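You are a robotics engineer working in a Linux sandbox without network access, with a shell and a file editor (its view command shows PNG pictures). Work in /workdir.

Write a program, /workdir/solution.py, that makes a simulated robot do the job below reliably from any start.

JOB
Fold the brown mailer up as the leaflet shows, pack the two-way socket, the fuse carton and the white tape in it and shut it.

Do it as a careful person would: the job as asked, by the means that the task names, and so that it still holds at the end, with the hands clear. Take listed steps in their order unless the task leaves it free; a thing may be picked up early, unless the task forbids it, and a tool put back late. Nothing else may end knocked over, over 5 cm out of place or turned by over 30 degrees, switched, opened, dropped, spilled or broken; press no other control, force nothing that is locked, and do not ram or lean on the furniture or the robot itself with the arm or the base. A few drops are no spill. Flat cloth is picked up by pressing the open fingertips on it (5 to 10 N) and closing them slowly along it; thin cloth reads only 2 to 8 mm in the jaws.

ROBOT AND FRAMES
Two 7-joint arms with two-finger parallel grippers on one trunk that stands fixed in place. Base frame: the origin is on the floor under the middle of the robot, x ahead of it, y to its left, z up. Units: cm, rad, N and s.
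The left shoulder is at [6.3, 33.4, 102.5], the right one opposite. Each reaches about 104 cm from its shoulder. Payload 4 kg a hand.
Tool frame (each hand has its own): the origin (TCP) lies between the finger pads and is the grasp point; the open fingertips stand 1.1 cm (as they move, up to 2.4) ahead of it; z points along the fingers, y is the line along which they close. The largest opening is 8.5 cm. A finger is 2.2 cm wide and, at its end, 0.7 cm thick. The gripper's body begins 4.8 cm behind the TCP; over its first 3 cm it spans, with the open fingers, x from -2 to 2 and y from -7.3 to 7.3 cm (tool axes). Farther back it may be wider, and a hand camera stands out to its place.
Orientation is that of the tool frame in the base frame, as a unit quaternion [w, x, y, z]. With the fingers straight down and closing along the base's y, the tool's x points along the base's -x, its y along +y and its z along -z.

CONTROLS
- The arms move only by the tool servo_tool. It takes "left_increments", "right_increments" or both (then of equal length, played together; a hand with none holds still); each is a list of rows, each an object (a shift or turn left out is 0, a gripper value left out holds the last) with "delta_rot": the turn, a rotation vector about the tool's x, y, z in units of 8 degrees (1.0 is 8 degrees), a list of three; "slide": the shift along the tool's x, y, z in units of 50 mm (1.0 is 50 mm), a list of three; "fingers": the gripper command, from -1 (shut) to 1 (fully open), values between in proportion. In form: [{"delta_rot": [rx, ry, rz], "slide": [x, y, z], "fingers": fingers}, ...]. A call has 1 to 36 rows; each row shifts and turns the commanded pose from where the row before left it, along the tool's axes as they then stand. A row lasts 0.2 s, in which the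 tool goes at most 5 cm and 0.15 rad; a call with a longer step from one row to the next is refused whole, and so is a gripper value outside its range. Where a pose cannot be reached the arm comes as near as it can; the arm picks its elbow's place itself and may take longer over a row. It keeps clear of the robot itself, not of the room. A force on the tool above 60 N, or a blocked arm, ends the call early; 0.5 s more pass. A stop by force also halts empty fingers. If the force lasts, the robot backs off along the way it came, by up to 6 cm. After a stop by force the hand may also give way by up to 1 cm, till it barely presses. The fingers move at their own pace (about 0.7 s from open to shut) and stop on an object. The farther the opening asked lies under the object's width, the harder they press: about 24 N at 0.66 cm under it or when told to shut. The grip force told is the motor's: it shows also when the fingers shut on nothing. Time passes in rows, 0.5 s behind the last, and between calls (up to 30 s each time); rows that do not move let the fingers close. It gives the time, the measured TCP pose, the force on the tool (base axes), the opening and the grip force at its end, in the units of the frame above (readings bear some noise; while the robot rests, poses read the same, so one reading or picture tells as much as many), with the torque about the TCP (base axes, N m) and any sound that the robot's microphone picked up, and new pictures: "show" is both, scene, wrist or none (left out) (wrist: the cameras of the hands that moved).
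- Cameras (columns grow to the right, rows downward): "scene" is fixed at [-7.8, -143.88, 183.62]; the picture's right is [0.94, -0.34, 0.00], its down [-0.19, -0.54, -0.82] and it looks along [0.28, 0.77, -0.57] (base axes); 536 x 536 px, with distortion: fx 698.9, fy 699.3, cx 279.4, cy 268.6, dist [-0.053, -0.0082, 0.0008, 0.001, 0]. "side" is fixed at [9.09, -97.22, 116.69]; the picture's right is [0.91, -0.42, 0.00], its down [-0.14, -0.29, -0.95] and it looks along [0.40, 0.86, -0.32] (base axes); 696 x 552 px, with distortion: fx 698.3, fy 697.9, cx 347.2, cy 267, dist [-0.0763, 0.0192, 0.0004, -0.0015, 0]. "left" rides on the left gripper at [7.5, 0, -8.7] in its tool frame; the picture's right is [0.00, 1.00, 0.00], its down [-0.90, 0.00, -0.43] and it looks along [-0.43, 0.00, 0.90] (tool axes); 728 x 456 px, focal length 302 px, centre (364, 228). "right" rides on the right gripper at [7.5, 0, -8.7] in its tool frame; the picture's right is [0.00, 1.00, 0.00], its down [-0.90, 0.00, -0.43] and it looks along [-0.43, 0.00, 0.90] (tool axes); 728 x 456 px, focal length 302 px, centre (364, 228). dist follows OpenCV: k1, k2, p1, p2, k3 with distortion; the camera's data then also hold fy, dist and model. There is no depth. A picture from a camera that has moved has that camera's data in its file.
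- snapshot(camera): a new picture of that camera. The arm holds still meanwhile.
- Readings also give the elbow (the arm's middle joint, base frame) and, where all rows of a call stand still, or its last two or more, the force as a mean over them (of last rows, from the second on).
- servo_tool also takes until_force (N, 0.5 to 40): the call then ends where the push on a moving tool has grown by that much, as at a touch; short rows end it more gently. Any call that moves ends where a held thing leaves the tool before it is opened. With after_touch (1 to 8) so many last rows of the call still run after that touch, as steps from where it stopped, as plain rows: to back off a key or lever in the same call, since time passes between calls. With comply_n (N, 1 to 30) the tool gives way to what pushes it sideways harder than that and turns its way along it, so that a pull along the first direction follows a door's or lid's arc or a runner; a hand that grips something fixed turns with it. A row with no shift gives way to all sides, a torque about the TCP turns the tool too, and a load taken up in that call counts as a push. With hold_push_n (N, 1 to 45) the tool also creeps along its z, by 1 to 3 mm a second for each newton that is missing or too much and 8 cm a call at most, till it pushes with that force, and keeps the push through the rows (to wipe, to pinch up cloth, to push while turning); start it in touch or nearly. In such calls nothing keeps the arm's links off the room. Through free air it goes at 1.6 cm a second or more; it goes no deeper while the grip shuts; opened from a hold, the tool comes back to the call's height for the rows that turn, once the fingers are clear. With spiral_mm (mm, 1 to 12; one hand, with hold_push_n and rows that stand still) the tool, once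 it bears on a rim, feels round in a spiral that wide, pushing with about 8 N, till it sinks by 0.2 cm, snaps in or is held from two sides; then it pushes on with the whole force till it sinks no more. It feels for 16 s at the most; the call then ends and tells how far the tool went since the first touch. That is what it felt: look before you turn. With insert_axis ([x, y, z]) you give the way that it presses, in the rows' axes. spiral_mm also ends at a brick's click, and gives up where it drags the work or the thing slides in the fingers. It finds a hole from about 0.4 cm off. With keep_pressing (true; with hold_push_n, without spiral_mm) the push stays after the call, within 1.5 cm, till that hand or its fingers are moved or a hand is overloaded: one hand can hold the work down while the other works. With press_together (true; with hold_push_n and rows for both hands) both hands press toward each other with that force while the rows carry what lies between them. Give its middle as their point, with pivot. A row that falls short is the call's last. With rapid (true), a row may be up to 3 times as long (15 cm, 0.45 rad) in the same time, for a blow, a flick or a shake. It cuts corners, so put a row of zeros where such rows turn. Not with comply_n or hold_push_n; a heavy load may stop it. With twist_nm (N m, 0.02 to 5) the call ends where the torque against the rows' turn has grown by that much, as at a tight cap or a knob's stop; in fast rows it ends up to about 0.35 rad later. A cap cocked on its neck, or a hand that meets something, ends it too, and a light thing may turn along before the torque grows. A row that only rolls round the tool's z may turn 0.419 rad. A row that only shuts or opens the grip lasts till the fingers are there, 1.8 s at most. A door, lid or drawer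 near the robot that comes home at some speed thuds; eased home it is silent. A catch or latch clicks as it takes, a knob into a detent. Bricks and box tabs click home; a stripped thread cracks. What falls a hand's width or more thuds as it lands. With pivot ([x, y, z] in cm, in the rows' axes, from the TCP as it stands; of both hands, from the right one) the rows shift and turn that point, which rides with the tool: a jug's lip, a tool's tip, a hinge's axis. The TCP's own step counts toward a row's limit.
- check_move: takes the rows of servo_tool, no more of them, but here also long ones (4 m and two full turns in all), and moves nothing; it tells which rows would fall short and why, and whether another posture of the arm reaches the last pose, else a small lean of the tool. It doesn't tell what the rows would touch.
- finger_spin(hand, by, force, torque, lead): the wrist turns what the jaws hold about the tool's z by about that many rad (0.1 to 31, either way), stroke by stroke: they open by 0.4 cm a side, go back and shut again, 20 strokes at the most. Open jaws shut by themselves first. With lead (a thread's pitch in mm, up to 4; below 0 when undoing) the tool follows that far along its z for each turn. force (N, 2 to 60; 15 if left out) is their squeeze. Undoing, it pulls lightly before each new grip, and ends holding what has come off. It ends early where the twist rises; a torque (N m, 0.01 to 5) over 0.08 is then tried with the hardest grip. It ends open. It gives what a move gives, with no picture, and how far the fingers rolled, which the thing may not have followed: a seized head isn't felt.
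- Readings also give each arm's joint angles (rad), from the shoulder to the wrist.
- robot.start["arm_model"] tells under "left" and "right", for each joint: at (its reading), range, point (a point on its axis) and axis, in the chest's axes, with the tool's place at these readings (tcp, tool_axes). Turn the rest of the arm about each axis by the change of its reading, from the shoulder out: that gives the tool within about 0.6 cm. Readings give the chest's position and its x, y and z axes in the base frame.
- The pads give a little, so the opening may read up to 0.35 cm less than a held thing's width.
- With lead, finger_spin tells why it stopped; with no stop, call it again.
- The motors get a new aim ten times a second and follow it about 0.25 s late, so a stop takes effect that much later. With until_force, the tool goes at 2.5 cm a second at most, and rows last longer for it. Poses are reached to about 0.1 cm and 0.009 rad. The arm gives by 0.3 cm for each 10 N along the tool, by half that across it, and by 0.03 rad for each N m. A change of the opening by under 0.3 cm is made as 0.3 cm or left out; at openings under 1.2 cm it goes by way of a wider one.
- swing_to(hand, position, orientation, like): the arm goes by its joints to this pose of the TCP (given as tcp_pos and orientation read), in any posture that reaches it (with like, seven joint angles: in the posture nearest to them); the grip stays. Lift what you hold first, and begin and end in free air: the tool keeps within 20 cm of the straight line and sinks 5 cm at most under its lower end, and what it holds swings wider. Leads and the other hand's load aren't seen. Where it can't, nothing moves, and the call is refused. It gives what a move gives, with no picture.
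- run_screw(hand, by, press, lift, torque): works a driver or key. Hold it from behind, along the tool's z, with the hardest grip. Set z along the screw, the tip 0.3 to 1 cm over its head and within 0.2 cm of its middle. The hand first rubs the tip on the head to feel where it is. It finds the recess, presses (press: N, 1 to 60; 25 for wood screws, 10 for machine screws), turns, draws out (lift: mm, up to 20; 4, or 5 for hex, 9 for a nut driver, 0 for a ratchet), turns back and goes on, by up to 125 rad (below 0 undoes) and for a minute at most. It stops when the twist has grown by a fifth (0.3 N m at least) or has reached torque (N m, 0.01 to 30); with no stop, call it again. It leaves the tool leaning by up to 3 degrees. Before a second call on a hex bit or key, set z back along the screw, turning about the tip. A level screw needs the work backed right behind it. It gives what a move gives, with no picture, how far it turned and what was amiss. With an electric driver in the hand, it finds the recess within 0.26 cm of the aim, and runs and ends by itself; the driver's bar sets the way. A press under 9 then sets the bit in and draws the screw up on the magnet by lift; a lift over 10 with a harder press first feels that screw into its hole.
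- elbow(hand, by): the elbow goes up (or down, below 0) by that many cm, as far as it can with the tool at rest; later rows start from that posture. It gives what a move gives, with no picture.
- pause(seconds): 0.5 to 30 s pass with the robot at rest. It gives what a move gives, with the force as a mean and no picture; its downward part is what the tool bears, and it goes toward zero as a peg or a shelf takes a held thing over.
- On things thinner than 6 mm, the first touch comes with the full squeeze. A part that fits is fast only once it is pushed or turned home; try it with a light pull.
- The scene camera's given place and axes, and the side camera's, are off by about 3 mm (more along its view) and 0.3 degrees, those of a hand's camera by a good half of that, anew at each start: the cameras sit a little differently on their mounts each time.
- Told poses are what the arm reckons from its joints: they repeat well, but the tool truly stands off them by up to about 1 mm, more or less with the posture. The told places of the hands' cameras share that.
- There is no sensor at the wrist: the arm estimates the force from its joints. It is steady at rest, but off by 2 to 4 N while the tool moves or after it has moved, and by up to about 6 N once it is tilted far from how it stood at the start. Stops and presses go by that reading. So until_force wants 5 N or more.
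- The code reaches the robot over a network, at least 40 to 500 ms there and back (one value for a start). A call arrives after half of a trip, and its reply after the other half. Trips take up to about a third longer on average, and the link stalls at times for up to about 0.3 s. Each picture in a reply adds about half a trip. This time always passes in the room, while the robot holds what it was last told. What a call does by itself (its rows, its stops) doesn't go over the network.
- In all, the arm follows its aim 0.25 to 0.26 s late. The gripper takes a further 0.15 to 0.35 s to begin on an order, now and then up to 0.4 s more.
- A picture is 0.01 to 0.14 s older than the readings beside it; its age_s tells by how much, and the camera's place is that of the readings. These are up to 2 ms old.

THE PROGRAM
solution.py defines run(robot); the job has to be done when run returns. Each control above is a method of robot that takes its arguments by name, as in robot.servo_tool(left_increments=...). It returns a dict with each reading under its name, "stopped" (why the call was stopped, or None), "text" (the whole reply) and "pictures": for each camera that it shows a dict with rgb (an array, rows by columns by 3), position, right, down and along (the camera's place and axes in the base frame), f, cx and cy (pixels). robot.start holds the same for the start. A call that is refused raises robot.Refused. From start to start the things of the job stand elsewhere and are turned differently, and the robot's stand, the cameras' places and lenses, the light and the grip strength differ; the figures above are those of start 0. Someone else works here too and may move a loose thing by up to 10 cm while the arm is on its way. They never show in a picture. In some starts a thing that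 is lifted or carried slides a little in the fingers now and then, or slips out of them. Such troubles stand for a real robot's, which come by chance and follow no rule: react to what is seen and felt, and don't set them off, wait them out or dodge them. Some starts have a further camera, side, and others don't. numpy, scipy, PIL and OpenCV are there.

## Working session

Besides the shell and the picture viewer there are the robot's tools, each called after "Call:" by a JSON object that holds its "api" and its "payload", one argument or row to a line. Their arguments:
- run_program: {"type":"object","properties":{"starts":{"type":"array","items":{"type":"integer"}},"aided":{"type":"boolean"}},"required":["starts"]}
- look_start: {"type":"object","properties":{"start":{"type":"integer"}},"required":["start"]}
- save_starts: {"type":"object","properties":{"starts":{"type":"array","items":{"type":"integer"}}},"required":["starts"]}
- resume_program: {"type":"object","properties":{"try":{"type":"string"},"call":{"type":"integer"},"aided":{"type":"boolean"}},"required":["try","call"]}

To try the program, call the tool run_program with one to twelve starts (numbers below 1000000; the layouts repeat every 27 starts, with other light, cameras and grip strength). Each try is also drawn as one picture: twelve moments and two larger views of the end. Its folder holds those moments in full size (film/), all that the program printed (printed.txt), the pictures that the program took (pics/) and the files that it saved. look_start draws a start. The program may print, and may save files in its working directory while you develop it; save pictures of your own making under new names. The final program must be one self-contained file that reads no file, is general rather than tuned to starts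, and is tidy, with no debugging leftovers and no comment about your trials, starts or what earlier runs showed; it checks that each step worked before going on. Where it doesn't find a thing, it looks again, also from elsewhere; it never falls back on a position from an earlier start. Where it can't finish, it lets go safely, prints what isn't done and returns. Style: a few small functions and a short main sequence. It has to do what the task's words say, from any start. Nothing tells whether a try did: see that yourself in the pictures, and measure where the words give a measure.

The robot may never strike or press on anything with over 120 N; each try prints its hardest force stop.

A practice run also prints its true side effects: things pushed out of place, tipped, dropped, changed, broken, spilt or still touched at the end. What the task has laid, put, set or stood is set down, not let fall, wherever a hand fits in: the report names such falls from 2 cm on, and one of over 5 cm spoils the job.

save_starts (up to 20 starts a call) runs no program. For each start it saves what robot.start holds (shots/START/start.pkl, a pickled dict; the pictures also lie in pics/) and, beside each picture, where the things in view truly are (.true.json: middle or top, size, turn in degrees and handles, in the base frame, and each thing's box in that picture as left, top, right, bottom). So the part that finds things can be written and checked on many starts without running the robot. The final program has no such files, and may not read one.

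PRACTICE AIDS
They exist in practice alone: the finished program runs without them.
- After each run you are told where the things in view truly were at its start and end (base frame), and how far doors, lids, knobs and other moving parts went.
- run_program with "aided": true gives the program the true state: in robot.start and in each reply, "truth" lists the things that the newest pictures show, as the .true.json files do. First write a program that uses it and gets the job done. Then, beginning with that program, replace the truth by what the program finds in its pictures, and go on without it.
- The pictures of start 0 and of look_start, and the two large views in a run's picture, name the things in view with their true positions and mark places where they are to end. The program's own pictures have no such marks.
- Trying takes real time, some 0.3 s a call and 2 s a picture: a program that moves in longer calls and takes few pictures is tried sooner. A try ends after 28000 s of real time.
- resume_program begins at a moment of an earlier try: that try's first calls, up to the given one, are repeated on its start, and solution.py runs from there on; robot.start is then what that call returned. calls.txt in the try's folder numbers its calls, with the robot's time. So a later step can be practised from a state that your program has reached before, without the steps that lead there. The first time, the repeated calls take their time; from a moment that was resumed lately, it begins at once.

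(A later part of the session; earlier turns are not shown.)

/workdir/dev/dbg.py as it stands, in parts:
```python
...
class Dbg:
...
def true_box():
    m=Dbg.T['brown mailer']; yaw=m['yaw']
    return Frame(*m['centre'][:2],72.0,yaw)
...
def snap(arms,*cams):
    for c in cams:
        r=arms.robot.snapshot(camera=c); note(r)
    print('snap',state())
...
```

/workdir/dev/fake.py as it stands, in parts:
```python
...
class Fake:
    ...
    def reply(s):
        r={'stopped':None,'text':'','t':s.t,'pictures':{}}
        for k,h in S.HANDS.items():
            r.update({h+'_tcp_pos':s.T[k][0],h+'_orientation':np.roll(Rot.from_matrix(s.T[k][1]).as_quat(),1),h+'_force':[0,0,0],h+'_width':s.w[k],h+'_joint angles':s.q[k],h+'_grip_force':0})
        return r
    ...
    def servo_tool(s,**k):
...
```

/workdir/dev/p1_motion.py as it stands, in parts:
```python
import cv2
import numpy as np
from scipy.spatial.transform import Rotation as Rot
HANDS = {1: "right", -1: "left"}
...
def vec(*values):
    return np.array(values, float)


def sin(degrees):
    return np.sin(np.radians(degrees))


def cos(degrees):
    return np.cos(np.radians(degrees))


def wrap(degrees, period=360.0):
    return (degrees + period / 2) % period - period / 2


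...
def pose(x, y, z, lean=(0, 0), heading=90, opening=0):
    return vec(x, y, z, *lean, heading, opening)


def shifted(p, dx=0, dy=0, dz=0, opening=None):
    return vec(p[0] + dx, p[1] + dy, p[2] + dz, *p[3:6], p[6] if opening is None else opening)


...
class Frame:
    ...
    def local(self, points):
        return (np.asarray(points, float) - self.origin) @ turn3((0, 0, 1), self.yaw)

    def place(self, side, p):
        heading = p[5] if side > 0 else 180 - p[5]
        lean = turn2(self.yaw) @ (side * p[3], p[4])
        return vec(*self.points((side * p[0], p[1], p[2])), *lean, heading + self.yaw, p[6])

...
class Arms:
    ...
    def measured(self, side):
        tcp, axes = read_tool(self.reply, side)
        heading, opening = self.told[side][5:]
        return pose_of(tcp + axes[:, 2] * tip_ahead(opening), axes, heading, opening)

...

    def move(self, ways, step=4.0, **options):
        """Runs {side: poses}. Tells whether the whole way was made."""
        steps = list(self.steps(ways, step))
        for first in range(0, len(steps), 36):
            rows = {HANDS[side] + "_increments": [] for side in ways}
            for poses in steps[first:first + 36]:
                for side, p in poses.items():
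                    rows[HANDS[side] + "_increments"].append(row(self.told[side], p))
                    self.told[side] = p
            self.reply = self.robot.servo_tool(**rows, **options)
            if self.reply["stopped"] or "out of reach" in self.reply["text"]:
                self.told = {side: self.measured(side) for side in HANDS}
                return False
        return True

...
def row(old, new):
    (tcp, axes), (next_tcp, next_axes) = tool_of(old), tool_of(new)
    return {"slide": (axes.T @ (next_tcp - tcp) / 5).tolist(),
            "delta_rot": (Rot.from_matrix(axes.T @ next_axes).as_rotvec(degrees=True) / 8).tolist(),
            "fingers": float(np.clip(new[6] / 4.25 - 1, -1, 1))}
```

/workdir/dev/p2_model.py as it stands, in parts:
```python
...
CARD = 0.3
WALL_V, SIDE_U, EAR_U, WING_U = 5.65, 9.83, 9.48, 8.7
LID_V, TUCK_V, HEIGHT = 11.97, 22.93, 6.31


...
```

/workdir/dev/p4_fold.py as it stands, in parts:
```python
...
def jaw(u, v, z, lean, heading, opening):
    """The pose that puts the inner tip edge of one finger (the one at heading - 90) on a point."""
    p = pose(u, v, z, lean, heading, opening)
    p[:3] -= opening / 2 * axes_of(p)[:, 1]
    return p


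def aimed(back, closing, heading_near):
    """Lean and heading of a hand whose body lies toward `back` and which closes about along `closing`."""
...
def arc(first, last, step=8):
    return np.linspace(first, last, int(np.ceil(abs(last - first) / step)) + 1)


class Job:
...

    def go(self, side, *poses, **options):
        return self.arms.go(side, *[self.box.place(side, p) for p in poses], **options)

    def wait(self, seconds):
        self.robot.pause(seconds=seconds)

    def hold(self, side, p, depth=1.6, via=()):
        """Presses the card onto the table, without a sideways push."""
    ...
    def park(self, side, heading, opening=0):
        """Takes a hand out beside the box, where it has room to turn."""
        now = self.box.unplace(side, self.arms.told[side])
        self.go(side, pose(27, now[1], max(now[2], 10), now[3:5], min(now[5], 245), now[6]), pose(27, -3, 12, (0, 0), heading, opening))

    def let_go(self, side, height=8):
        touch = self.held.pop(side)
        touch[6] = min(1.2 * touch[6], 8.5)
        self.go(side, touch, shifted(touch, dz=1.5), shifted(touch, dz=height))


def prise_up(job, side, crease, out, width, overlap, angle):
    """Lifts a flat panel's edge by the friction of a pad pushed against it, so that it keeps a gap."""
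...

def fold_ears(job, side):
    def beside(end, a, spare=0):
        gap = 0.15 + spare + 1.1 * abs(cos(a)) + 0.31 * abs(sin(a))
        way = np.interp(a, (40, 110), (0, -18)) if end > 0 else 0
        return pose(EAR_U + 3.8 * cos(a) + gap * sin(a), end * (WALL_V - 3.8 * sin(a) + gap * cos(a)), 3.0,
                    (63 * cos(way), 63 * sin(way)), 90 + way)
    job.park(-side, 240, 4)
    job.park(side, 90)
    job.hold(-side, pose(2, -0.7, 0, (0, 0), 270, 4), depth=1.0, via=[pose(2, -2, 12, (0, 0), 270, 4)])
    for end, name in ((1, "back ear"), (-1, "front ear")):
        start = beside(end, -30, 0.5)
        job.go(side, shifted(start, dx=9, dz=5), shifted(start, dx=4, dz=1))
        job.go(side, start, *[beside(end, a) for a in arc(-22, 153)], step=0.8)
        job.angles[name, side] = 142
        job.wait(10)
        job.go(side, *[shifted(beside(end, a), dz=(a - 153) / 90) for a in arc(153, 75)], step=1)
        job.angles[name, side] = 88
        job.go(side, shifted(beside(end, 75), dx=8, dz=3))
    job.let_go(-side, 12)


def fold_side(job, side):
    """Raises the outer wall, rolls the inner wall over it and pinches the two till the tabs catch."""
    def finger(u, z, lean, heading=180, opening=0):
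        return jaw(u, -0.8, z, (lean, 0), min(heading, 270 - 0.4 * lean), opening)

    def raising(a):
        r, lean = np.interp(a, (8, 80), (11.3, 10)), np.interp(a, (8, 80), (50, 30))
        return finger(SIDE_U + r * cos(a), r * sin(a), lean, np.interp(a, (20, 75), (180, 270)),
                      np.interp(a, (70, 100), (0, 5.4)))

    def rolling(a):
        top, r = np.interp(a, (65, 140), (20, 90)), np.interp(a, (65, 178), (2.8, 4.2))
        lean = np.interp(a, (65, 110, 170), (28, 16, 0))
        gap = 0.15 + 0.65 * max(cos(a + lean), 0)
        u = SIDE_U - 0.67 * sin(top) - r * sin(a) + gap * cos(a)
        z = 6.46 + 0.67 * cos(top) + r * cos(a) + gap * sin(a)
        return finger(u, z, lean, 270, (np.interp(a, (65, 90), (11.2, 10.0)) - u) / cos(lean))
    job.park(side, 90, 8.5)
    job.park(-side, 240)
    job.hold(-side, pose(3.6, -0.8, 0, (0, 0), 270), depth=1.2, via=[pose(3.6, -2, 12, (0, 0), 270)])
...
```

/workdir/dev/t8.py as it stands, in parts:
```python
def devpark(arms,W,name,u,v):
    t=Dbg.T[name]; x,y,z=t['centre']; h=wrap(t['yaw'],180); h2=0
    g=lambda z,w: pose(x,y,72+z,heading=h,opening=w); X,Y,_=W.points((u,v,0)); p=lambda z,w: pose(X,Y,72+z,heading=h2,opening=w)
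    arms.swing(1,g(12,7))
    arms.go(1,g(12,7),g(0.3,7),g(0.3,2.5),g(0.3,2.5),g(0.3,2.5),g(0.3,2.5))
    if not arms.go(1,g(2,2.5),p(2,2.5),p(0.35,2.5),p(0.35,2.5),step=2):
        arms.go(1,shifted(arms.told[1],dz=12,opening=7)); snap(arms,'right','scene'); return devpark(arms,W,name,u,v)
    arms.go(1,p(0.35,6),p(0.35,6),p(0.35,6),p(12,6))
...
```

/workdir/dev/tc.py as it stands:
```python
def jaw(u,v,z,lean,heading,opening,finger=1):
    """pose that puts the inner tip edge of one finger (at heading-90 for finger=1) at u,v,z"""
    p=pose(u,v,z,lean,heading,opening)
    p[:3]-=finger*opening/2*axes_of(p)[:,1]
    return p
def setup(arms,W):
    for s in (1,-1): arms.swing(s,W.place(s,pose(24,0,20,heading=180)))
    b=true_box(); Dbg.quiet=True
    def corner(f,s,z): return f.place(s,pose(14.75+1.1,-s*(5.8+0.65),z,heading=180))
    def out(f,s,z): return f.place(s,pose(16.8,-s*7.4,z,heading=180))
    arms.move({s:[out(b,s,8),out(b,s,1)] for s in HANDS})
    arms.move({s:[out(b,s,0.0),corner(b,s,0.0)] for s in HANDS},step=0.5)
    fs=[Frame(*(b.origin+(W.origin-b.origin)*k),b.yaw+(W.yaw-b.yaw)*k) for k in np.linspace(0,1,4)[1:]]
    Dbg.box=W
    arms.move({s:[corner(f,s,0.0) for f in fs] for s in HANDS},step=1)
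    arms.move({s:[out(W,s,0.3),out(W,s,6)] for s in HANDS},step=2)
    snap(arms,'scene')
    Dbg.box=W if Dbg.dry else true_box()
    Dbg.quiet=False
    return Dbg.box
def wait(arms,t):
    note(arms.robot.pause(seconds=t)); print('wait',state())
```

```bash
cd /workdir && python3 - <<'E'
s=open('dev/p4_fold.py').read()
i=s.index("def fold_ears")
s=s[:i]+'''def fold_ears(job, side):
    def beside(end, a):
        gap = 0.15 + 1.1 * abs(cos(a)) + 0.31 * abs(sin(a))
        way = np.interp(a, (40, 110), (0, -18)) if end > 0 else 0
        return pose(EAR_U + 3.8 * cos(a) + gap * sin(a), end * (WALL_V - 3.8 * sin(a) + gap * cos(a)), 2.8,
                    (63 * cos(way), 63 * sin(way)), 90 + way)

    def against(end, gap):
        return pose(7.8, end * (WALL_V + 1.2 + gap), 4.6, (60, 22 * end), 90 + 20 * end)
    job.park(-side, 240, 4)
    job.park(side, 90)
    job.hold(-side, pose(2, -0.7, 0, (0, 0), 270, 4), depth=1.0, via=[pose(2, -2, 12, (0, 0), 270, 4)])
    for end, name in ((1, "back ear"), (-1, "front ear")):
        start = shifted(beside(end, 0), dy=4.2 * end, dz=0.8)
        job.go(side, shifted(start, dx=9, dz=5), shifted(start, dx=2, dz=2))
        job.go(side, start, *[beside(end, a) for a in arc(0, 155)], step=0.8)
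        job.angles[name, side] = 150
        job.wait(10)
        job.go(side, *[beside(end, a) for a in arc(155, 75)], step=1)
        job.angles[name, side] = 89
        job.go(side, shifted(beside(end, 75), dx=8, dz=3))
        if side < 0:
            job.go(side, shifted(against(end, 2), dx=10, dz=3), against(end, 2))
            job.go(side, against(end, -0.3), against(end, 2), step=0.4)
            job.go(side, shifted(against(end, 2), dx=12, dz=3))
    job.let_go(-side, 12)


def fold_side(job, side):
    """Raises the outer wall, rolls the inner wall over it and pinches the two, while the other hand presses."""
    def finger(u, z, lean, heading=180, opening=0):
        return jaw(u, -0.8, z, (lean, 0), min(heading, 270 - 0.4 * lean), opening)

    def raising(a):
        r, lean = np.interp(a, (8, 80), (11.3, 10.8)), np.interp(a, (8, 80), (50, 30))
        return finger(SIDE_U + r * cos(a), r * sin(a), lean, np.interp(a, (20, 75), (180, 270)),
                      np.interp(a, (70, 100), (0, 5.4)))

    def rolling(a):
        lean = np.interp(a, (65, 110, 150), (26, 16, 0))
        gap = 0.15 + 0.65 * max(cos(a + lean), 0)
        u, z = 9.7 - 4.5 * sin(a) + gap * cos(a), 7.1 + 4.5 * cos(a) + gap * sin(a)
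        return finger(u, z, lean, 270, (np.interp(a, (65, 90), (11.2, 10.0)) - u) / cos(lean))

    def pinching(opening, z=3.1):
        return pose(9.5 - max(opening - 1, 0) / 2, -0.2, z, (0, -28), 270, opening)

    def pressing(u, z):
        return pose(-u, 2.8, z, (57, -10), 257)
    job.park(side, 90, 8.5)
    job.park(-side, 240)
    job.hold(-side, pose(3.6, -0.8, 0, (0, 0), 270), depth=1.2, via=[pose(3.6, -2, 12, (0, 0), 270)])
    prise_up(job, side, (16.5, -0.8), 0, 6.45, 0.9, 56)
    job.angles.update({("top", side): 2, ("inner", side): 26})
    job.park(side, 180)
    job.go(side, finger(25, 4, 50), finger(24, 1, 50))
    job.go(side, finger(21.3, 1, 50), *map(raising, arc(8, 100)), step=1)
    job.angles.update({("outer", side): 80, ("top", side): 10, ("inner", side): 48})
    job.go(side, *map(rolling, arc(65, 150)), step=0.5)
    job.angles.update({("outer", side): 90, ("top", side): 55, ("inner", side): 125})
    job.go(side, pinching(2.4), pinching(0.7), step=0.5)
    job.let_go(-side, 10)
    job.go(-side, pressing(2, 11), pressing(9.75, 8.2))
    for z in (7.0, 6.5, 6.0, 5.6, 5.2):
        job.arms.move({side: [job.box.place(side, pinching(0.7, 3.1 - (7.2 - z) * 0.4))], -side: [job.box.place(-side, pressing(9.75, z))]}, step=0.2)
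        job.wait(2)
    job.angles.update({("top", side): 90, ("inner", side): 90})
    job.go(-side, pressing(9.75, 8.2), pressing(2, 11))
    job.go(side, pinching(0.7), shifted(pinching(1), opening=3))
    job.go(side, shifted(pinching(1, 10), dy=-3, opening=3))
    job.park(side, 240)
'''
open('dev/p4_fold.py','w').write(s)
s=open('dev/p1_motion.py').read()
i,j=s.index("    def move(self"),s.index("    def go(self")
s=s[:i]+'''    def move(self, ways, step=4.0, carrying=False, **options):
        """Runs {side: poses}. Tells whether the whole way was made."""
        steps = list(self.steps(ways, step))
        for first in range(0, len(steps), 36):
            rows = {HANDS[side] + "_increments": [] for side in ways}
            for poses in steps[first:first + 36]:
                for side, p in poses.items():
                    rows[HANDS[side] + "_increments"].append(row(self.told[side], p))
                    self.told[side] = p
            self.reply = self.robot.servo_tool(**rows, **options)
            if self.reply["stopped"] or "out of reach" in self.reply["text"]:
                wanted, self.told = self.told, {side: self.measured(side) for side in HANDS}
                slipped = re.search(r"row (\\d+).*left the tool", self.reply["text"])
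                if carrying or not slipped:
                    return False
                rest = steps[first + int(slipped[1]):] or steps[-1:]
                return self.move({side: [poses.get(side, wanted[side]) for poses in rest] for side in HANDS}, step)
        return True

'''+s[j:]
s=s.replace("import cv2\n","import re\n\nimport cv2\n",1)
open('dev/p1_motion.py','w').write(s)
s=open('dev/t8.py').read()
s=s.replace("p(0.35,2.5),step=2)","p(0.35,2.5),step=2,carrying=True)")
open('dev/t8.py','w').write(s)
E
R="'031_start1',76" dev/mk p1_motion.py p2_model.py p4_fold.py dbg.py tc.py t8.py && dev/dry
```

```text
#48  l/table:0.5(coup-) 
#49  l/table:0.6(coup-) 
#59  l/lwing:-0.1(knuck-) 
#60  l/lwing:0.2(cam) 
#100  {'l': 'j4=2.53 UNREACHED'}
#101  {'l': 'j4=2.53 UNREACHED'}
#102  {'l': 'j4=2.48'}
#107  {'l': 'j4=2.42'}
#118  {'r': 'j7=2.94'}
#131  HANDS:1.1(l.knuck+/r.fing+) r/rtop:0.0(knuck-) 
#136  {'r': 'j4=2.51'}
time 451.6000000000001 calls 138
```

```bash
cd /workdir && python3 - <<'E'
s=open('dev/p4_fold.py').read()
s=s.replace("4.6, (60, 22 * end), 90 + 20 * end)","4.6, *(((60, 22), 110) if end > 0 else ((45, 0), 90)))")
s=s.replace("job.go(side, shifted(pinching(1, 10), dy=-3, opening=3))","job.go(side, pose(9.5, -2, 10, (0, -10), 270, 3))")
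s=s.replace("pose(27, now[1], max(now[2], 10), now[3:5], min(now[5], 245), now[6])","pose(27, now[1], max(now[2], 10), now[3:5] * (0.5, 0), min(now[5], 245), now[6])")
open('dev/p4_fold.py','w').write(s)
E
R="'031_start1',76" dev/mk p1_motion.py p2_model.py p4_fold.py dbg.py tc.py t8.py && dev/dry
```

```text
#48  l/table:0.5(coup-) 
#49  l/table:0.6(coup-) 
#59  l/lwing:-0.1(knuck-) 
#60  l/lwing:0.2(cam) 
#118  {'r': 'j7=2.95'}
#131  HANDS:1.1(l.knuck+/r.fing+) r/rtop:0.0(knuck-) 
time 447.8 calls 138
```

Call:
{"api": "resume_program", "payload": {
  "try": "031_start1",
  "call": 76,
  "aided": true
}}

```text
start 1: the program ran to its end; ended at 515 s after 68 calls; force stops 0; side effects: order box flap is still touched; picture: runs/033_start1/film.png
truly, at the start (base frame, cm): brown mailer middle [47.3, 12.1, 72.2], turned -94.0 degrees; two-way socket middle [40.6, -16.3, 73.0], turned 0.0 degrees; brown mailer inside top [47.7, 12.0, 72.3], turned -94.0 degrees; fuse carton middle [57.7, -16.8, 72.9], turned 133.0 degrees; white tape middle [58.2, 37.5, 72.9], turned 35.0 degrees; brown mailer left inner wall middle [48.5, 31.9, 72.2], turned to -0.0 degrees (shut 90.0, open 0.0); brown mailer left wall top middle [48.3, 28.5, 72.2], turned to -0.0 degrees (shut 90.0, open 0.0); brown mailer left outer wall middle [48.1, 25.0, 72.2], turned to 0.0 degrees (shut 90.0, open 0.0); brown mailer left back ear middle [56.7, 23.5, 72.2], turned to -0.0 degrees (shut 90.0, open 0.0); brown mailer right inner wall middle [46.1, -7.8, 72.2], turned to -0.0 degrees (shut 90.0, open 0.0); brown mailer left front ear middle [39.4, 24.6, 72.2], turned to -0.0 degrees (shut 90.0, open 0.0); brown mailer right wall top middle [46.3, -4.4, 72.2],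 turned to -0.0 degrees (shut 90.0, open 0.0); brown mailer right outer wall middle [46.5, -0.9, 72.2], turned to 0.0 degrees (shut 90.0, open 0.0); brown mailer left lid wing middle [65.4, 22.0, 72.2], turned to -0.0 degrees (shut 90.0, open 0.0); brown mailer right front ear middle [37.9, 0.6, 72.2], turned to -0.0 degrees (shut 90.0, open 0.0); brown mailer right back ear middle [55.2, -0.5, 72.2], turned to -0.0 degrees (shut 90.0, open 0.0)
truly, at the end (base frame, cm): brown mailer middle [44.6, 0.1, 72.2], turned -91.0 degrees; two-way socket middle [59.1, -20.9, 73.0], turned 0.0 degrees; brown mailer inside top [45.0, 0.1, 72.3], turned -91.0 degrees; fuse carton middle [68.1, -21.0, 72.9], turned -180.0 degrees; white tape middle [58.2, 37.5, 72.9], turned 35.0 degrees; brown mailer lid middle [50.5, 0.0, 83.9], turned to -1.4 degrees (shut 90.0, open 0.0); brown mailer tuck flap middle [50.8, 0.0, 92.2], turned to 0.1 degrees (shut 90.0, open 0.0); brown mailer back wall middle [50.3, 0.0, 75.3], turned to 89.2 degrees (shut 90.0, open 0.0); brown mailer right wall top middle [44.5, -9.4, 78.4], turned to 93.6 degrees (shut 90.0, open 0.0); brown mailer right lid wing middle [50.4, -11.0, 84.0], turned to 0.2 degrees (shut 90.0, open 0.0); brown mailer left lid wing middle [50.0, 11.0, 84.0], turned to 14.5 degrees (shut 90.0, open 0.0); brown mailer front wall middle [38.9, 0.1, 75.3], turned to 89.8 degrees (shut 90.0, open 0.0); brown mailer right inner wall middle [44.5, -9.1, 75.3], turned to 85.8 degrees (shut 90.0, open 0.0); brown mailer right back ear middle [47.7, -9.5, 75.2], turned to 89.5 degrees (shut 90.0, open 0.0); brown mailer right outer wall middle [44.5, -9.8, 75.3], turned to 89.6 degrees (shut 90.0, open 0.0); brown mailer left back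 ear middle [47.9, 9.8, 75.2], turned to 84.7 degrees (shut 90.0, open 0.0)
truly, parts that move: brown mailer left inner wall turns from 90 (shut) to 0 (open) degrees: -0 at the start, -0 to -0 on the way, -0 at the end; brown mailer left wall top turns from 90 (shut) to 0 (open) degrees: -0 at the start, -0 to -0 on the way, -0 at the end; brown mailer left outer wall turns from 90 (shut) to 0 (open) degrees: 0 at the start, 0 to 0.2 on the way, 0.2 at the end; brown mailer left back ear turns from 90 (shut) to 0 (open) degrees: -0 at the start, -49.7 to 145.1 on the way, 84.7 at the end; brown mailer right inner wall turns from 90 (shut) to 0 (open) degrees: -0 at the start, -0 to 140.9 on the way, 85.8 at the end; brown mailer left front ear turns from 90 (shut) to 0 (open) degrees: -0 at the start, -20.3 to 146.6 on the way, 86 at the end; brown mailer right wall top turns from 90 (shut) to 0 (open) degrees: -0 at the start, -0.8 to 94.9 on the way, 93.6 at the end; brown mailer right outer wall turns from 90 (shut) to 0 (open) degrees: 0 at the start, -0.1 to 90.5 on the way, 89.6 at the end
#78  r e(-0.01,0.01,-0.00) F(2,-2,3) M(0.3,0.1) bw=85 rbe=146
#80  r e(0.01,0.02,0.00) F(-0,2,3) bw=84 rbe=86
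#83  r e(0.00,0.17,-0.09) F(2,2,4) M(0.2,0.2) fw=82 rfe=152
#85  r e(-0.03,0.06,-0.04) F(-0,2,4) fw=81 rfe=91
#91  r e(0.00,0.18,0.91) F(3,-6,23) w4.16
#92  r e(-0.14,0.52,0.92) F(1,-1,21) w4.16
#93  l e(-0.07,-0.09,-0.01) F(-4,-1,2)
#94  l e(0.03,-0.05,-0.06) F(-4,-2,2) bw=86 lbe=145
#96  l e(0.02,-0.12,-0.09) F(-4,0,3) bw=84 lbe=85
#99  l e(-0.01,-0.04,-0.16) F(-4,-1,3) bw=92
#101  l e(-0.05,0.13,-0.17) F(-4,-2,4)
#102  l e(-0.08,0.06,-0.16) F(-5,1,4) fw=85 lfe=147
#104  l e(0.01,0.00,-0.16) F(-4,0,1) fw=83 lfe=86
#107  l e(-0.04,0.04,-0.10) F(-3,-1,1) fw=90
snap M(0.2,0.2) y1 bw=92 fw=90 lfe=86 lwing=14 rbe=86 rfe=91
#115  l e(-0.06,-0.04,1.12) F(-5,-5,24)
#116  l e(0.23,0.26,1.13) F(-1,-0,23)
#118  r e(0.93,0.13,-0.06) F(17,-0,5) M(-0.2,0.2) bw=91 rfe=90
#119  r e(0.33,0.05,0.21) F(9,-2,8) M(-0.4,0.2) riw=53 rwt=7
#121  r e(-0.10,0.12,-0.05) F(-2,1,1) riw=28
#124  r e(-0.03,0.04,0.01) F(2,2,3) w5.47 bw=90 rbe=88 riw=54 row=72 rwt=11
#125  r e(-0.15,0.14,0.05) F(-3,1,4) w2.68 rbe=90 riw=141 row=90 rwt=10
#126  r e(-0.48,0.12,0.04) F(-7,2,2) w1.44 M(-0.3,0.3) riw=129 rwt=42
#127  l e(-0.06,-0.04,-0.09) F(-1,1,-1) M(0.0,0.4) y0 riw=123 rwt=55
#128  l e(0.04,-0.05,-0.18) F(-5,-1,1) M(-0.1,0.6) y-1 lid=-3 riw=120 rwt=60
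#129  r e(-0.06,0.13,0.03) F(0,1,4) w0.91 l e(0.00,-0.09,0.22) F(-5,-2,9)
#131  r e(-0.05,0.14,0.18) F(1,1,8) w0.91 l e(0.05,-0.11,0.61) F(-6,-4,15) lid=-2 riw=114 rwt=66
#133  r e(-0.00,0.15,0.24) F(2,3,7) w0.97 l e(0.07,-0.06,0.92) F(-7,-5,21) M(0.0,0.6) bw=89 riw=100 rwt=80 heard: click, click
#135  r e(0.02,0.16,0.34) F(3,3,10) w0.97 l e(0.13,-0.05,1.26) F(-9,-5,27) M(0.0,0.7) tilt1 riw=96 rwt=85
#137  r e(0.05,0.18,0.39) F(3,3,11) w0.97 l e(0.14,-0.06,1.56) F(-10,-6,33) riw=86 rwt=95
#140  r e(-0.05,0.09,-0.04) F(1,1,1) w3.00 M(-0.1,0.5) y0 rwt=94
#141  r e(-0.08,0.11,-0.05) F(0,0,0) w3.00 M(-0.1,0.6) y-1
snap M(-0.1,0.6) y-1 bw=89 fw=90 lbe=85 lwing=14 rbe=90 riw=86 row=90 rwt=94
```

```bash
cd /workdir && python3 - <<'E'
s=open('dev/p4_fold.py').read()
i=s.index("    for z in (7.0, 6.5")
j=s.index('    job.angles.update({("top", side): 90')
s=s[:i]+'''    job.both({side: [pinching(0.7, 2.5)], -side: [pressing(9.75, 5.6)]}, step=0.12)
    job.wait(2)
'''+s[j:]
s=s.replace("(57, -10), 257","(57, -13), 257")
s=s.replace("""    def wait(self""","""    def both(self, ways, **options):
        return self.arms.move({side: [self.box.place(side, p) for p in way] for side, way in ways.items()}, **options)

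    def wait(self""")
s=s.replace("""    job.go(-side, pressing(9.75, 8.2), pressing(2, 11))
""","""    job.go(-side, pressing(9.75, 8.2), pressing(2, 11), pose(3, -2, 12, (20, 0), 255))
""")
s+='''

def on_lid(lid, u, along, inward):
    """A point (or, less on_lid(lid, 0, 0, 0), a direction) given along the lid and inward from it."""
    return vec(u, WALL_V - along * sin(lid) - inward * cos(lid), HINGE_Z + along * cos(lid) - inward * sin(lid))


def lid_pose(lid, tip, back, closing, heading_near, opening):
    hinge = on_lid(lid, 0, 0, 0)
    return pose(*on_lid(lid, *tip), *aimed(on_lid(lid, *back) - hinge, on_lid(lid, *closing) - hinge, heading_near), opening)


def shut_lid(job):
    def wing(a, lid=0, opening=0, out=0):
        way, up = vec(cos(a), 0, sin(a)), vec(0, 1, 0)
        back = way * sin(24) + up * cos(24)
        return lid_pose(lid, vec(WING_U, 7, 0) + 3 * way + out * back, back, (sin(a), 0, -cos(a)), 180 - a, opening)

    def tuck(a, lid, opening=0, out=0):
        tip = (6.2 + out, LID + 3.5 * cos(a), 3.5 * sin(a))
        return lid_pose(lid, tip, (1, 0.2 * cos(a), 0.2 * sin(a)), (0, sin(a), -cos(a)), 30 + a + lid, opening)

    def face(a, lid, r=4.0, out=0):
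        gap = 0.15 + 1.0 + out
        return pose(*on_lid(lid, 3, LID + r * cos(a) + gap * sin(a), r * sin(a) - gap * cos(a)), (52, -22), 60)
    for side in HANDS:
        job.park(side, 180, 4)
    job.both({side: [shifted(wing(0, 0, 4, 6), dx=6), wing(0, 0, 4, 6), wing(0, 0, 4)] for side in HANDS}, step=2)
    job.both({side: [wing(0), wing(0)] for side in HANDS})
    job.angles.update({("wing", side): 45 for side in HANDS})
    job.both({side: [wing(a) for a in arc(0, 93)] for side in HANDS}, step=0.5)
    job.angles.update({("wing", side): 90 for side in HANDS}, lid=20)
    job.both({side: [wing(93, lid) for lid in arc(0, 34)] for side in HANDS}, step=0.5)
    job.angles.update(lid=34)
    job.go(1, wing(93, 34, 1.6), wing(93, 34, 1.6, 4.5), shifted(wing(93, 34, 1.6, 4.5), dx=8), pose(24, -5, 18, (30, -10), 75, 4))
    job.go(1, tuck(0, 34, 4, 8), tuck(0, 34, 4), step=2)
    job.go(1, tuck(0, 34), tuck(0, 34))
    job.go(-1, wing(93, 34, 1.6), wing(93, 34, 1.6, 4.5), shifted(wing(93, 34, 1.6, 4.5), dx=8), pose(24, -5, 18, (0, 0), 90))
    job.angles.update(lid=45, tuck=40)
    job.go(1, *[tuck(a, 34 + a * 0.27) for a in arc(0, 78)], step=0.5)
    job.angles.update(lid=55, tuck=78)
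    job.go(-1, pose(20, 10, 14), pose(0, 10, 12, (0, 6)), pose(0, WALL_V + 1.8, 4.8, (0, 6)), pose(0, WALL_V + 1.2, 4.8, (0, 6)))
    job.wait(6)
    job.go(1, *[tuck(a, 55) for a in arc(78, 42)], step=0.7)
    job.angles.update(tuck=44)
    job.go(1, tuck(42, 55, 2), tuck(42, 55, 2, 8))
    job.go(1, shifted(face(40, 55, out=3), dx=10), face(40, 55, out=3))
    job.go(1, *[face(a, 54) for a in arc(40, 112)], step=0.4)
    job.angles.update(tuck=108)
    job.go(1, *[face(112, lid) for lid in arc(54, 66)], step=0.3)
    job.angles.update(lid=66, tuck=104)
    job.wait(3)
    job.go(1, face(112, 66, out=2.5), shifted(face(112, 66, out=2.5), dz=5), step=0.6)
'''
open('dev/p4_fold.py','w').write(s)
s=open('dev/p2_model.py').read()
s=s.replace("LID_V, TUCK_V, HEIGHT = 11.97, 22.93, 6.31","LID_V, TUCK_V, HEIGHT = 11.97, 22.93, 6.31\nLID, HINGE_Z = TUCK_V - LID_V, HEIGHT + CARD / 2")
open('dev/p2_model.py','w').write(s)
s=open('dev/t8.py').read()
s+='''    fold_side(job,-1)
    job.park(1,180)
    snap(job.arms,'scene','side')
    if not Dbg.dry: job.box=Dbg.box=true_box()
    devpack(job,1,'two-way socket',1,3.7); devpack(job,1,'fuse carton',-1,4.0); devpack(job,-1,'white tape',0,4.6)
    snap(job.arms,'scene','side')
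    if not Dbg.dry: job.box=Dbg.box=true_box()
    shut_lid(job)
    snap(job.arms,'scene','side')
def devpack(job,side,name,slot,w):
    t=Dbg.T[name]; u,v,_=job.box.local(t['centre']); h=90+wrap(side*(t['yaw']-job.box.yaw)-90,180) if slot else 135
    g=lambda z,o: pose(side*u,v,z,heading=h,opening=o); p=lambda z,o,u=3.0: pose(side*slot*u,0.3,z,heading=270,opening=o)
    job.park(side,h,7)
    job.go(side,g(12,7),g(0.5,7),g(0.5,w-1.2),g(0.5,w-1.2),g(0.5,w-1.2),g(0.5,w-1.2))
    if not job.go(side,g(2,w-1.2),pose(21,0,2.5,heading=240,opening=w-1.2),pose(15,-0.5,8.2,heading=260,opening=w-1.2),p(8.2,w-1.2),p(0.9,w-1.2),p(0.9,w-1.2),step=2,carrying=True):
        job.arms.go(side,shifted(job.arms.told[side],dz=10,opening=6)); snap(job.arms,HANDS[side],'scene'); return devpack(job,side,name,slot,w)
    job.go(side,p(0.9,w+0.8),p(0.9,w+0.8),p(0.9,w+0.8),p(5,w+0.8),step=1.5)
    if slot:
        job.go(side,p(5,0,0),p(5,0,0),p(1,0,-0.3)); job.go(side,p(1,0,7.5-w-0.62),p(1,0,2),step=0.6)
    job.go(side,p(10,0 if slot else w+0.8,0))
    job.park(side,180)
'''
open('dev/t8.py','w').write(s)
E
R="'033_start1',128" dev/mk p1_motion.py p2_model.py p4_fold.py dbg.py tc.py t8.py && dev/dry | tail -n +5; grep -n "snapshot" runs/033_start1/calls.txt | tail -4
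```

```text
#118  {'r': 'j7=2.95'}
#122  HANDS:1.1(l.cam/r.base) 
#123  HANDS:0.9(l.cam/r.base) 
#125  HANDS:1.1(l.cam/r.base) 
#134  r/rtop:0.2(coup-) r/rinner:0.2(coup-) r/router:0.7(coup-) 
#135  r/router:0.7(coup-) r/rtop:0.2(coup-) r/rinner:0.2(coup-) 
#136  r/router:0.7(coup-) r/rtop:0.2(coup-) r/rinner:0.2(coup-) 
#137  r/router:0.7(coup-) r/rtop:0.2(coup-) r/rinner:0.2(coup-) 
#138  r/router:0.7(coup-) r/rtop:0.2(coup-) r/rinner:0.2(coup-) 
#140  r/router:0.7(coup-) r/rtop:0.2(coup-) r/rinner:0.2(coup-) 
#141  r/router:0.7(coup-) r/rtop:0.2(coup-) r/rinner:0.2(coup-) 
#142  r/router:0.7(coup-) r/rtop:0.2(coup-) r/rinner:0.2(coup-) 
#143  r/router:0.7(coup-) r/rtop:0.2(coup-) r/rinner:0.2(coup-) 
#144  r/router:0.7(coup-) r/rtop:0.2(coup-) r/rinner:0.2(coup-)  
#145   r/router:0.7(coup-) r/rtop:0.2(coup-) r/rinner:0.2(coup-) 
#147  HANDS:1.1(l.base/r.cam) {'r': 'j7=3.00'}
#148  HANDS:0.9(l.base/r.cam) {'r': 'j7=3.02'}
#150  HANDS:1.1(l.base/r.cam) {'r': 'j7=2.96'}
#158  r/rwing:-0.1(cam) r/router:0.2(coup-) r/rtop:0.2(coup-) r/rfrontear:0.6(coup-) 
#159  r/rwing:-0.1(cam) 
#161  r/rtop:0.4(coup-) r/rinner:0.4(coup-) 
#168  r/rwing:-0.1(base) 
#170  r/ltop:0.3(coup+) r/linner:0.3(coup+) 
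#188  {'r': 'j4=2.47', 'l': 'j4=2.47'}
#189  {'r': 'j4=2.48'}
#192  {'l': 'j4=2.51'}
#193  r/table:-0.5(vis) 
#194  r/table:-0.5(vis) 
#196  r/table:-0.5(vis) 
#198  {'r': 'j4=2.53 UNREACHED'}
#199  {'r': 'j4=2.53 UNREACHED'}
#200  {'r': 'j4=2.53 UNREACHED'}
#202  {'r': 'j4=2.53 UNREACHED'}
time 663.3999999999995 calls 204
110:110 413.4 s snapshot
111:111 414.0 s snapshot
143:143 513.5 s snapshot
144:144 514.1 s snapshot
```

```bash
cd /workdir; ls; ls dev; wc -l dev/*.py; cat dev/p1_motion.py
```

```text
__pycache__
dev
pics
runs
shots
solution.py
start0
dbg.py
dry
fake.py
hist.py
lib0.py
m.png
m2.png
maps.py
mk
p1_motion.py
p2_model.py
p4_fold.py
p4_v1.py
srch.py
summ.py
t1.py
t2.py
t3.py
t4.py
t5.py
t6.py
t7.py
t8.py
tc.py
vis.py
   73 dev/dbg.py
  115 dev/fake.py
   11 dev/hist.py
   98 dev/lib0.py
   22 dev/maps.py
  213 dev/p1_motion.py
   51 dev/p2_model.py
  262 dev/p4_fold.py
  201 dev/p4_v1.py
    7 dev/srch.py
   11 dev/summ.py
   29 dev/t1.py
   27 dev/t2.py
   14 dev/t3.py
   30 dev/t4.py
   34 dev/t5.py
   34 dev/t6.py
   34 dev/t7.py
   44 dev/t8.py
   22 dev/tc.py
   10 dev/vis.py
 1342 total
import re

import cv2
import numpy as np
from scipy.spatial.transform import Rotation as Rot

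HANDS = {1: "right", -1: "left"}
FINGERS_DOWN = np.diag([1.0, -1.0, -1.0])
CAMERA_IN_TOOL = np.array([7.5, 0.0, -8.7])


class Failed(Exception):
    """A step that could not be done."""


def vec(*values):
    return np.array(values, float)


def sin(degrees):
    return np.sin(np.radians(degrees))


def cos(degrees):
    return np.cos(np.radians(degrees))


def wrap(degrees, period=360.0):
    return (degrees + period / 2) % period - period / 2


def turn2(degrees):
    return np.array([[cos(degrees), -sin(degrees)], [sin(degrees), cos(degrees)]])


def turn3(axis, degrees):
    return Rot.from_rotvec(np.radians(degrees) * np.asarray(axis, float)).as_matrix()


# ---------------------------------------------------------------- hand poses
# A pose is [x, y, z, lean x, lean y, heading, opening]: the point between the
# fingertips, how far the hand leans from upright (degrees), the side that its
# camera is on (degrees) and the opening.

def pose(x, y, z, lean=(0, 0), heading=90, opening=0):
    return vec(x, y, z, *lean, heading, opening)


def shifted(p, dx=0, dy=0, dz=0, opening=None):
    return vec(p[0] + dx, p[1] + dy, p[2] + dz, *p[3:6], p[6] if opening is None else opening)


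def tip_ahead(opening):
    """How far the fingertips stand ahead of the TCP."""
    return 2.4 - 5.7 * (cos(6) - np.sqrt(1 - (max(opening, 0) / 11.4 - sin(6)) ** 2))


def axes_of(p):
    return turn3((-p[4], p[3], 0), 1) @ turn3((0, 0, 1), p[5]) @ FINGERS_DOWN


def tool_of(p):
    axes = axes_of(p)
    return p[:3] - axes[:, 2] * tip_ahead(p[6]), axes


def pose_of(tip, axes, heading_near, opening):
    back = -axes[:, 2]
    lean = back[:2] / max(np.hypot(*back[:2]), 1e-9) * np.degrees(np.arccos(min(back[2], 1.0)))
    x = turn3((-lean[1], lean[0], 0), -1) @ axes[:, 0]
    heading = heading_near + wrap(np.degrees(np.arctan2(x[1], x[0])) - heading_near)
    return vec(*tip, *lean, heading, opening)


def read_tool(reply, side):
    w, x, y, z = reply[HANDS[side] + "_orientation"]
    return vec(*reply[HANDS[side] + "_tcp_pos"]), Rot.from_quat([x, y, z, w]).as_matrix()


class Frame:
    """A level frame on the table. Poses are written for the right hand and mirrored for the left."""

    def __init__(self, x, y, z, yaw):
        self.origin, self.yaw = vec(x, y, z), yaw

    def points(self, local):
        return np.asarray(local, float) @ turn3((0, 0, 1), self.yaw).T + self.origin

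    def local(self, points):
        return (np.asarray(points, float) - self.origin) @ turn3((0, 0, 1), self.yaw)

    def place(self, side, p):
        heading = p[5] if side > 0 else 180 - p[5]
        lean = turn2(self.yaw) @ (side * p[3], p[4])
        return vec(*self.points((side * p[0], p[1], p[2])), *lean, heading + self.yaw, p[6])

    def unplace(self, side, p):
        (u, v, z), lean, heading = self.local(p[:3]), turn2(-self.yaw) @ p[3:5], p[5] - self.yaw
        return vec(side * u, v, z, side * lean[0], lean[1], heading if side > 0 else 180 - heading, p[6])


class Kinematics:
    """One arm's joints, to choose postures and to know what it reaches."""

    def __init__(self, start, side):
        model, chest = start["arm_model"][HANDS[side]], vec(*start["chest position"])
        self.at, self.limits = vec(*model["at"]), np.array(model["range"])
        self.points, self.axes = np.array(model["point"]) + chest, np.array(model["axis"])
        self.tcp, self.tool = vec(*model["tcp"]) + chest, read_tool(start, side)[1]

    def forward(self, q):
        turn, shift, points, axes = np.eye(3), np.zeros(3), [], []
        steps = Rot.from_rotvec(self.axes * (q - self.at)[:, None]).as_matrix()
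        for point, axis, step in zip(self.points, self.axes, steps):
            points.append(turn @ point + shift)
            axes.append(turn @ axis)
            shift, turn = shift + turn @ (point - step @ point), turn @ step
        return turn @ self.tcp + shift, turn @ self.tool, np.array(points), np.array(axes)

    def solve(self, p):
        """Joint angles with the elbow up for a pose, or None if it is out of reach."""
        tcp, tool = tool_of(p)
        bearing = np.arctan2(*(tcp - self.points[0])[1::-1])
        rest = vec(-bearing, 0.6, 0, 1.5, 0, 1.1, 0)
        q = rest + vec(0, 0, 0, 0, 0, 0, np.clip(np.radians(p[5]) - bearing, -3, 3) * self.roll_sign())
        for i in range(60):
            at, axes_now, points, axes = self.forward(q)
            error = np.r_[(tcp - at) / 30, Rot.from_matrix(tool @ axes_now.T).as_rotvec()]
            jacobian = np.vstack([np.cross(axes, at - points).T / 30, axes.T])
            inverse = jacobian.T @ np.linalg.inv(jacobian @ jacobian.T + 1e-3 * np.eye(6))
            step = inverse @ error
            if i < 45:
                step += (np.eye(7) - inverse @ jacobian) @ ((rest - q) * vec(0, 0.3, 0.3, 0, 0.1, 0.15, 0))
            q = np.clip(q + step * min(1, 0.4 / max(np.abs(step).max(), 1e-9)), *self.limits.T)
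        return q if np.linalg.norm(error) < 0.01 else None

    def roll_sign(self):
        return -np.sign(self.axes[6] @ self.tool[:, 2])


class Arms:
    """Moves the hands through lists of poses and keeps track of what they were told."""

    def __init__(self, robot):
        self.robot, self.reply = robot, robot.start
        self.kinematics = {side: Kinematics(robot.start, side) for side in HANDS}
        self.told = {side: pose(0, 0, 0, heading=0, opening=8.5) for side in HANDS}
        for side in HANDS:
            self.told[side] = self.measured(side)

    def reading(self, side, name):
        return np.array(self.reply[f"{HANDS[side]}_{name}"])

    def measured(self, side):
        tcp, axes = read_tool(self.reply, side)
        heading, opening = self.told[side][5:]
        return pose_of(tcp + axes[:, 2] * tip_ahead(opening), axes, heading, opening)

    def swing(self, side, p):
        """Goes by the joints to a pose in free air, in a posture with the elbow up."""
        p = shifted(p, opening=self.told[side][6])
        like = self.kinematics[side].solve(p)
        if like is None:
            raise Failed("a pose is out of reach")
        tcp, axes = tool_of(p)
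        self.reply = self.robot.swing_to(hand=HANDS[side], position=tcp.tolist(), like=like.tolist(),
                                         orientation=np.roll(Rot.from_matrix(axes).as_quat(), 1).tolist())
        self.told[side] = p

    def steps(self, ways, step):
        """Cuts the ways, which have equally many poses, into steps that one row can make."""
        now = {side: self.told[side] for side in ways}
        for leg in zip(*ways.values()):
            goal = dict(zip(ways, leg))
            count = 1
            for side in ways:
                change = goal[side] - now[side]
                angle = np.hypot(*change[3:5]) + abs(change[5])
                length = np.linalg.norm(change[:3]) + 0.04 * np.hypot(*change[3:5]) + 0.2 * abs(change[6])
                count = max(count, int(np.ceil(max(length / step, angle / 8, abs(change[6]) / 2) - 1e-6)))
            for i in range(1, count + 1):
                yield {side: now[side] + (goal[side] - now[side]) * i / count for side in ways}
            now = goal

    def move(self, ways, step=4.0, carrying=False, **options):
        """Runs {side: poses}. Tells whether the whole way was made."""
        steps = list(self.steps(ways, step))
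        for first in range(0, len(steps), 36):
            rows = {HANDS[side] + "_increments": [] for side in ways}
            for poses in steps[first:first + 36]:
                for side, p in poses.items():
                    rows[HANDS[side] + "_increments"].append(row(self.told[side], p))
                    self.told[side] = p
            self.reply = self.robot.servo_tool(**rows, **options)
            if self.reply["stopped"] or "out of reach" in self.reply["text"]:
                wanted, self.told = self.told, {side: self.measured(side) for side in HANDS}
                slipped = re.search(r"row (\d+).*left the tool", self.reply["text"])
                if carrying or not slipped:
                    return False
                rest = steps[first + int(slipped[1]):] or steps[-1:]
                return self.move({side: [poses.get(side, wanted[side]) for poses in rest] for side in HANDS}, step)
        return True

    def go(self, side, *poses, **options):
        return self.move({side: poses}, **options)


def row(old, new):
    (tcp, axes), (next_tcp, next_axes) = tool_of(old), tool_of(new)
    return {"slide": (axes.T @ (next_tcp - tcp) / 5).tolist(),
            "delta_rot": (Rot.from_matrix(axes.T @ next_axes).as_rotvec(degrees=True) / 8).tolist(),
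            "fingers": float(np.clip(new[6] / 4.25 - 1, -1, 1))}
```

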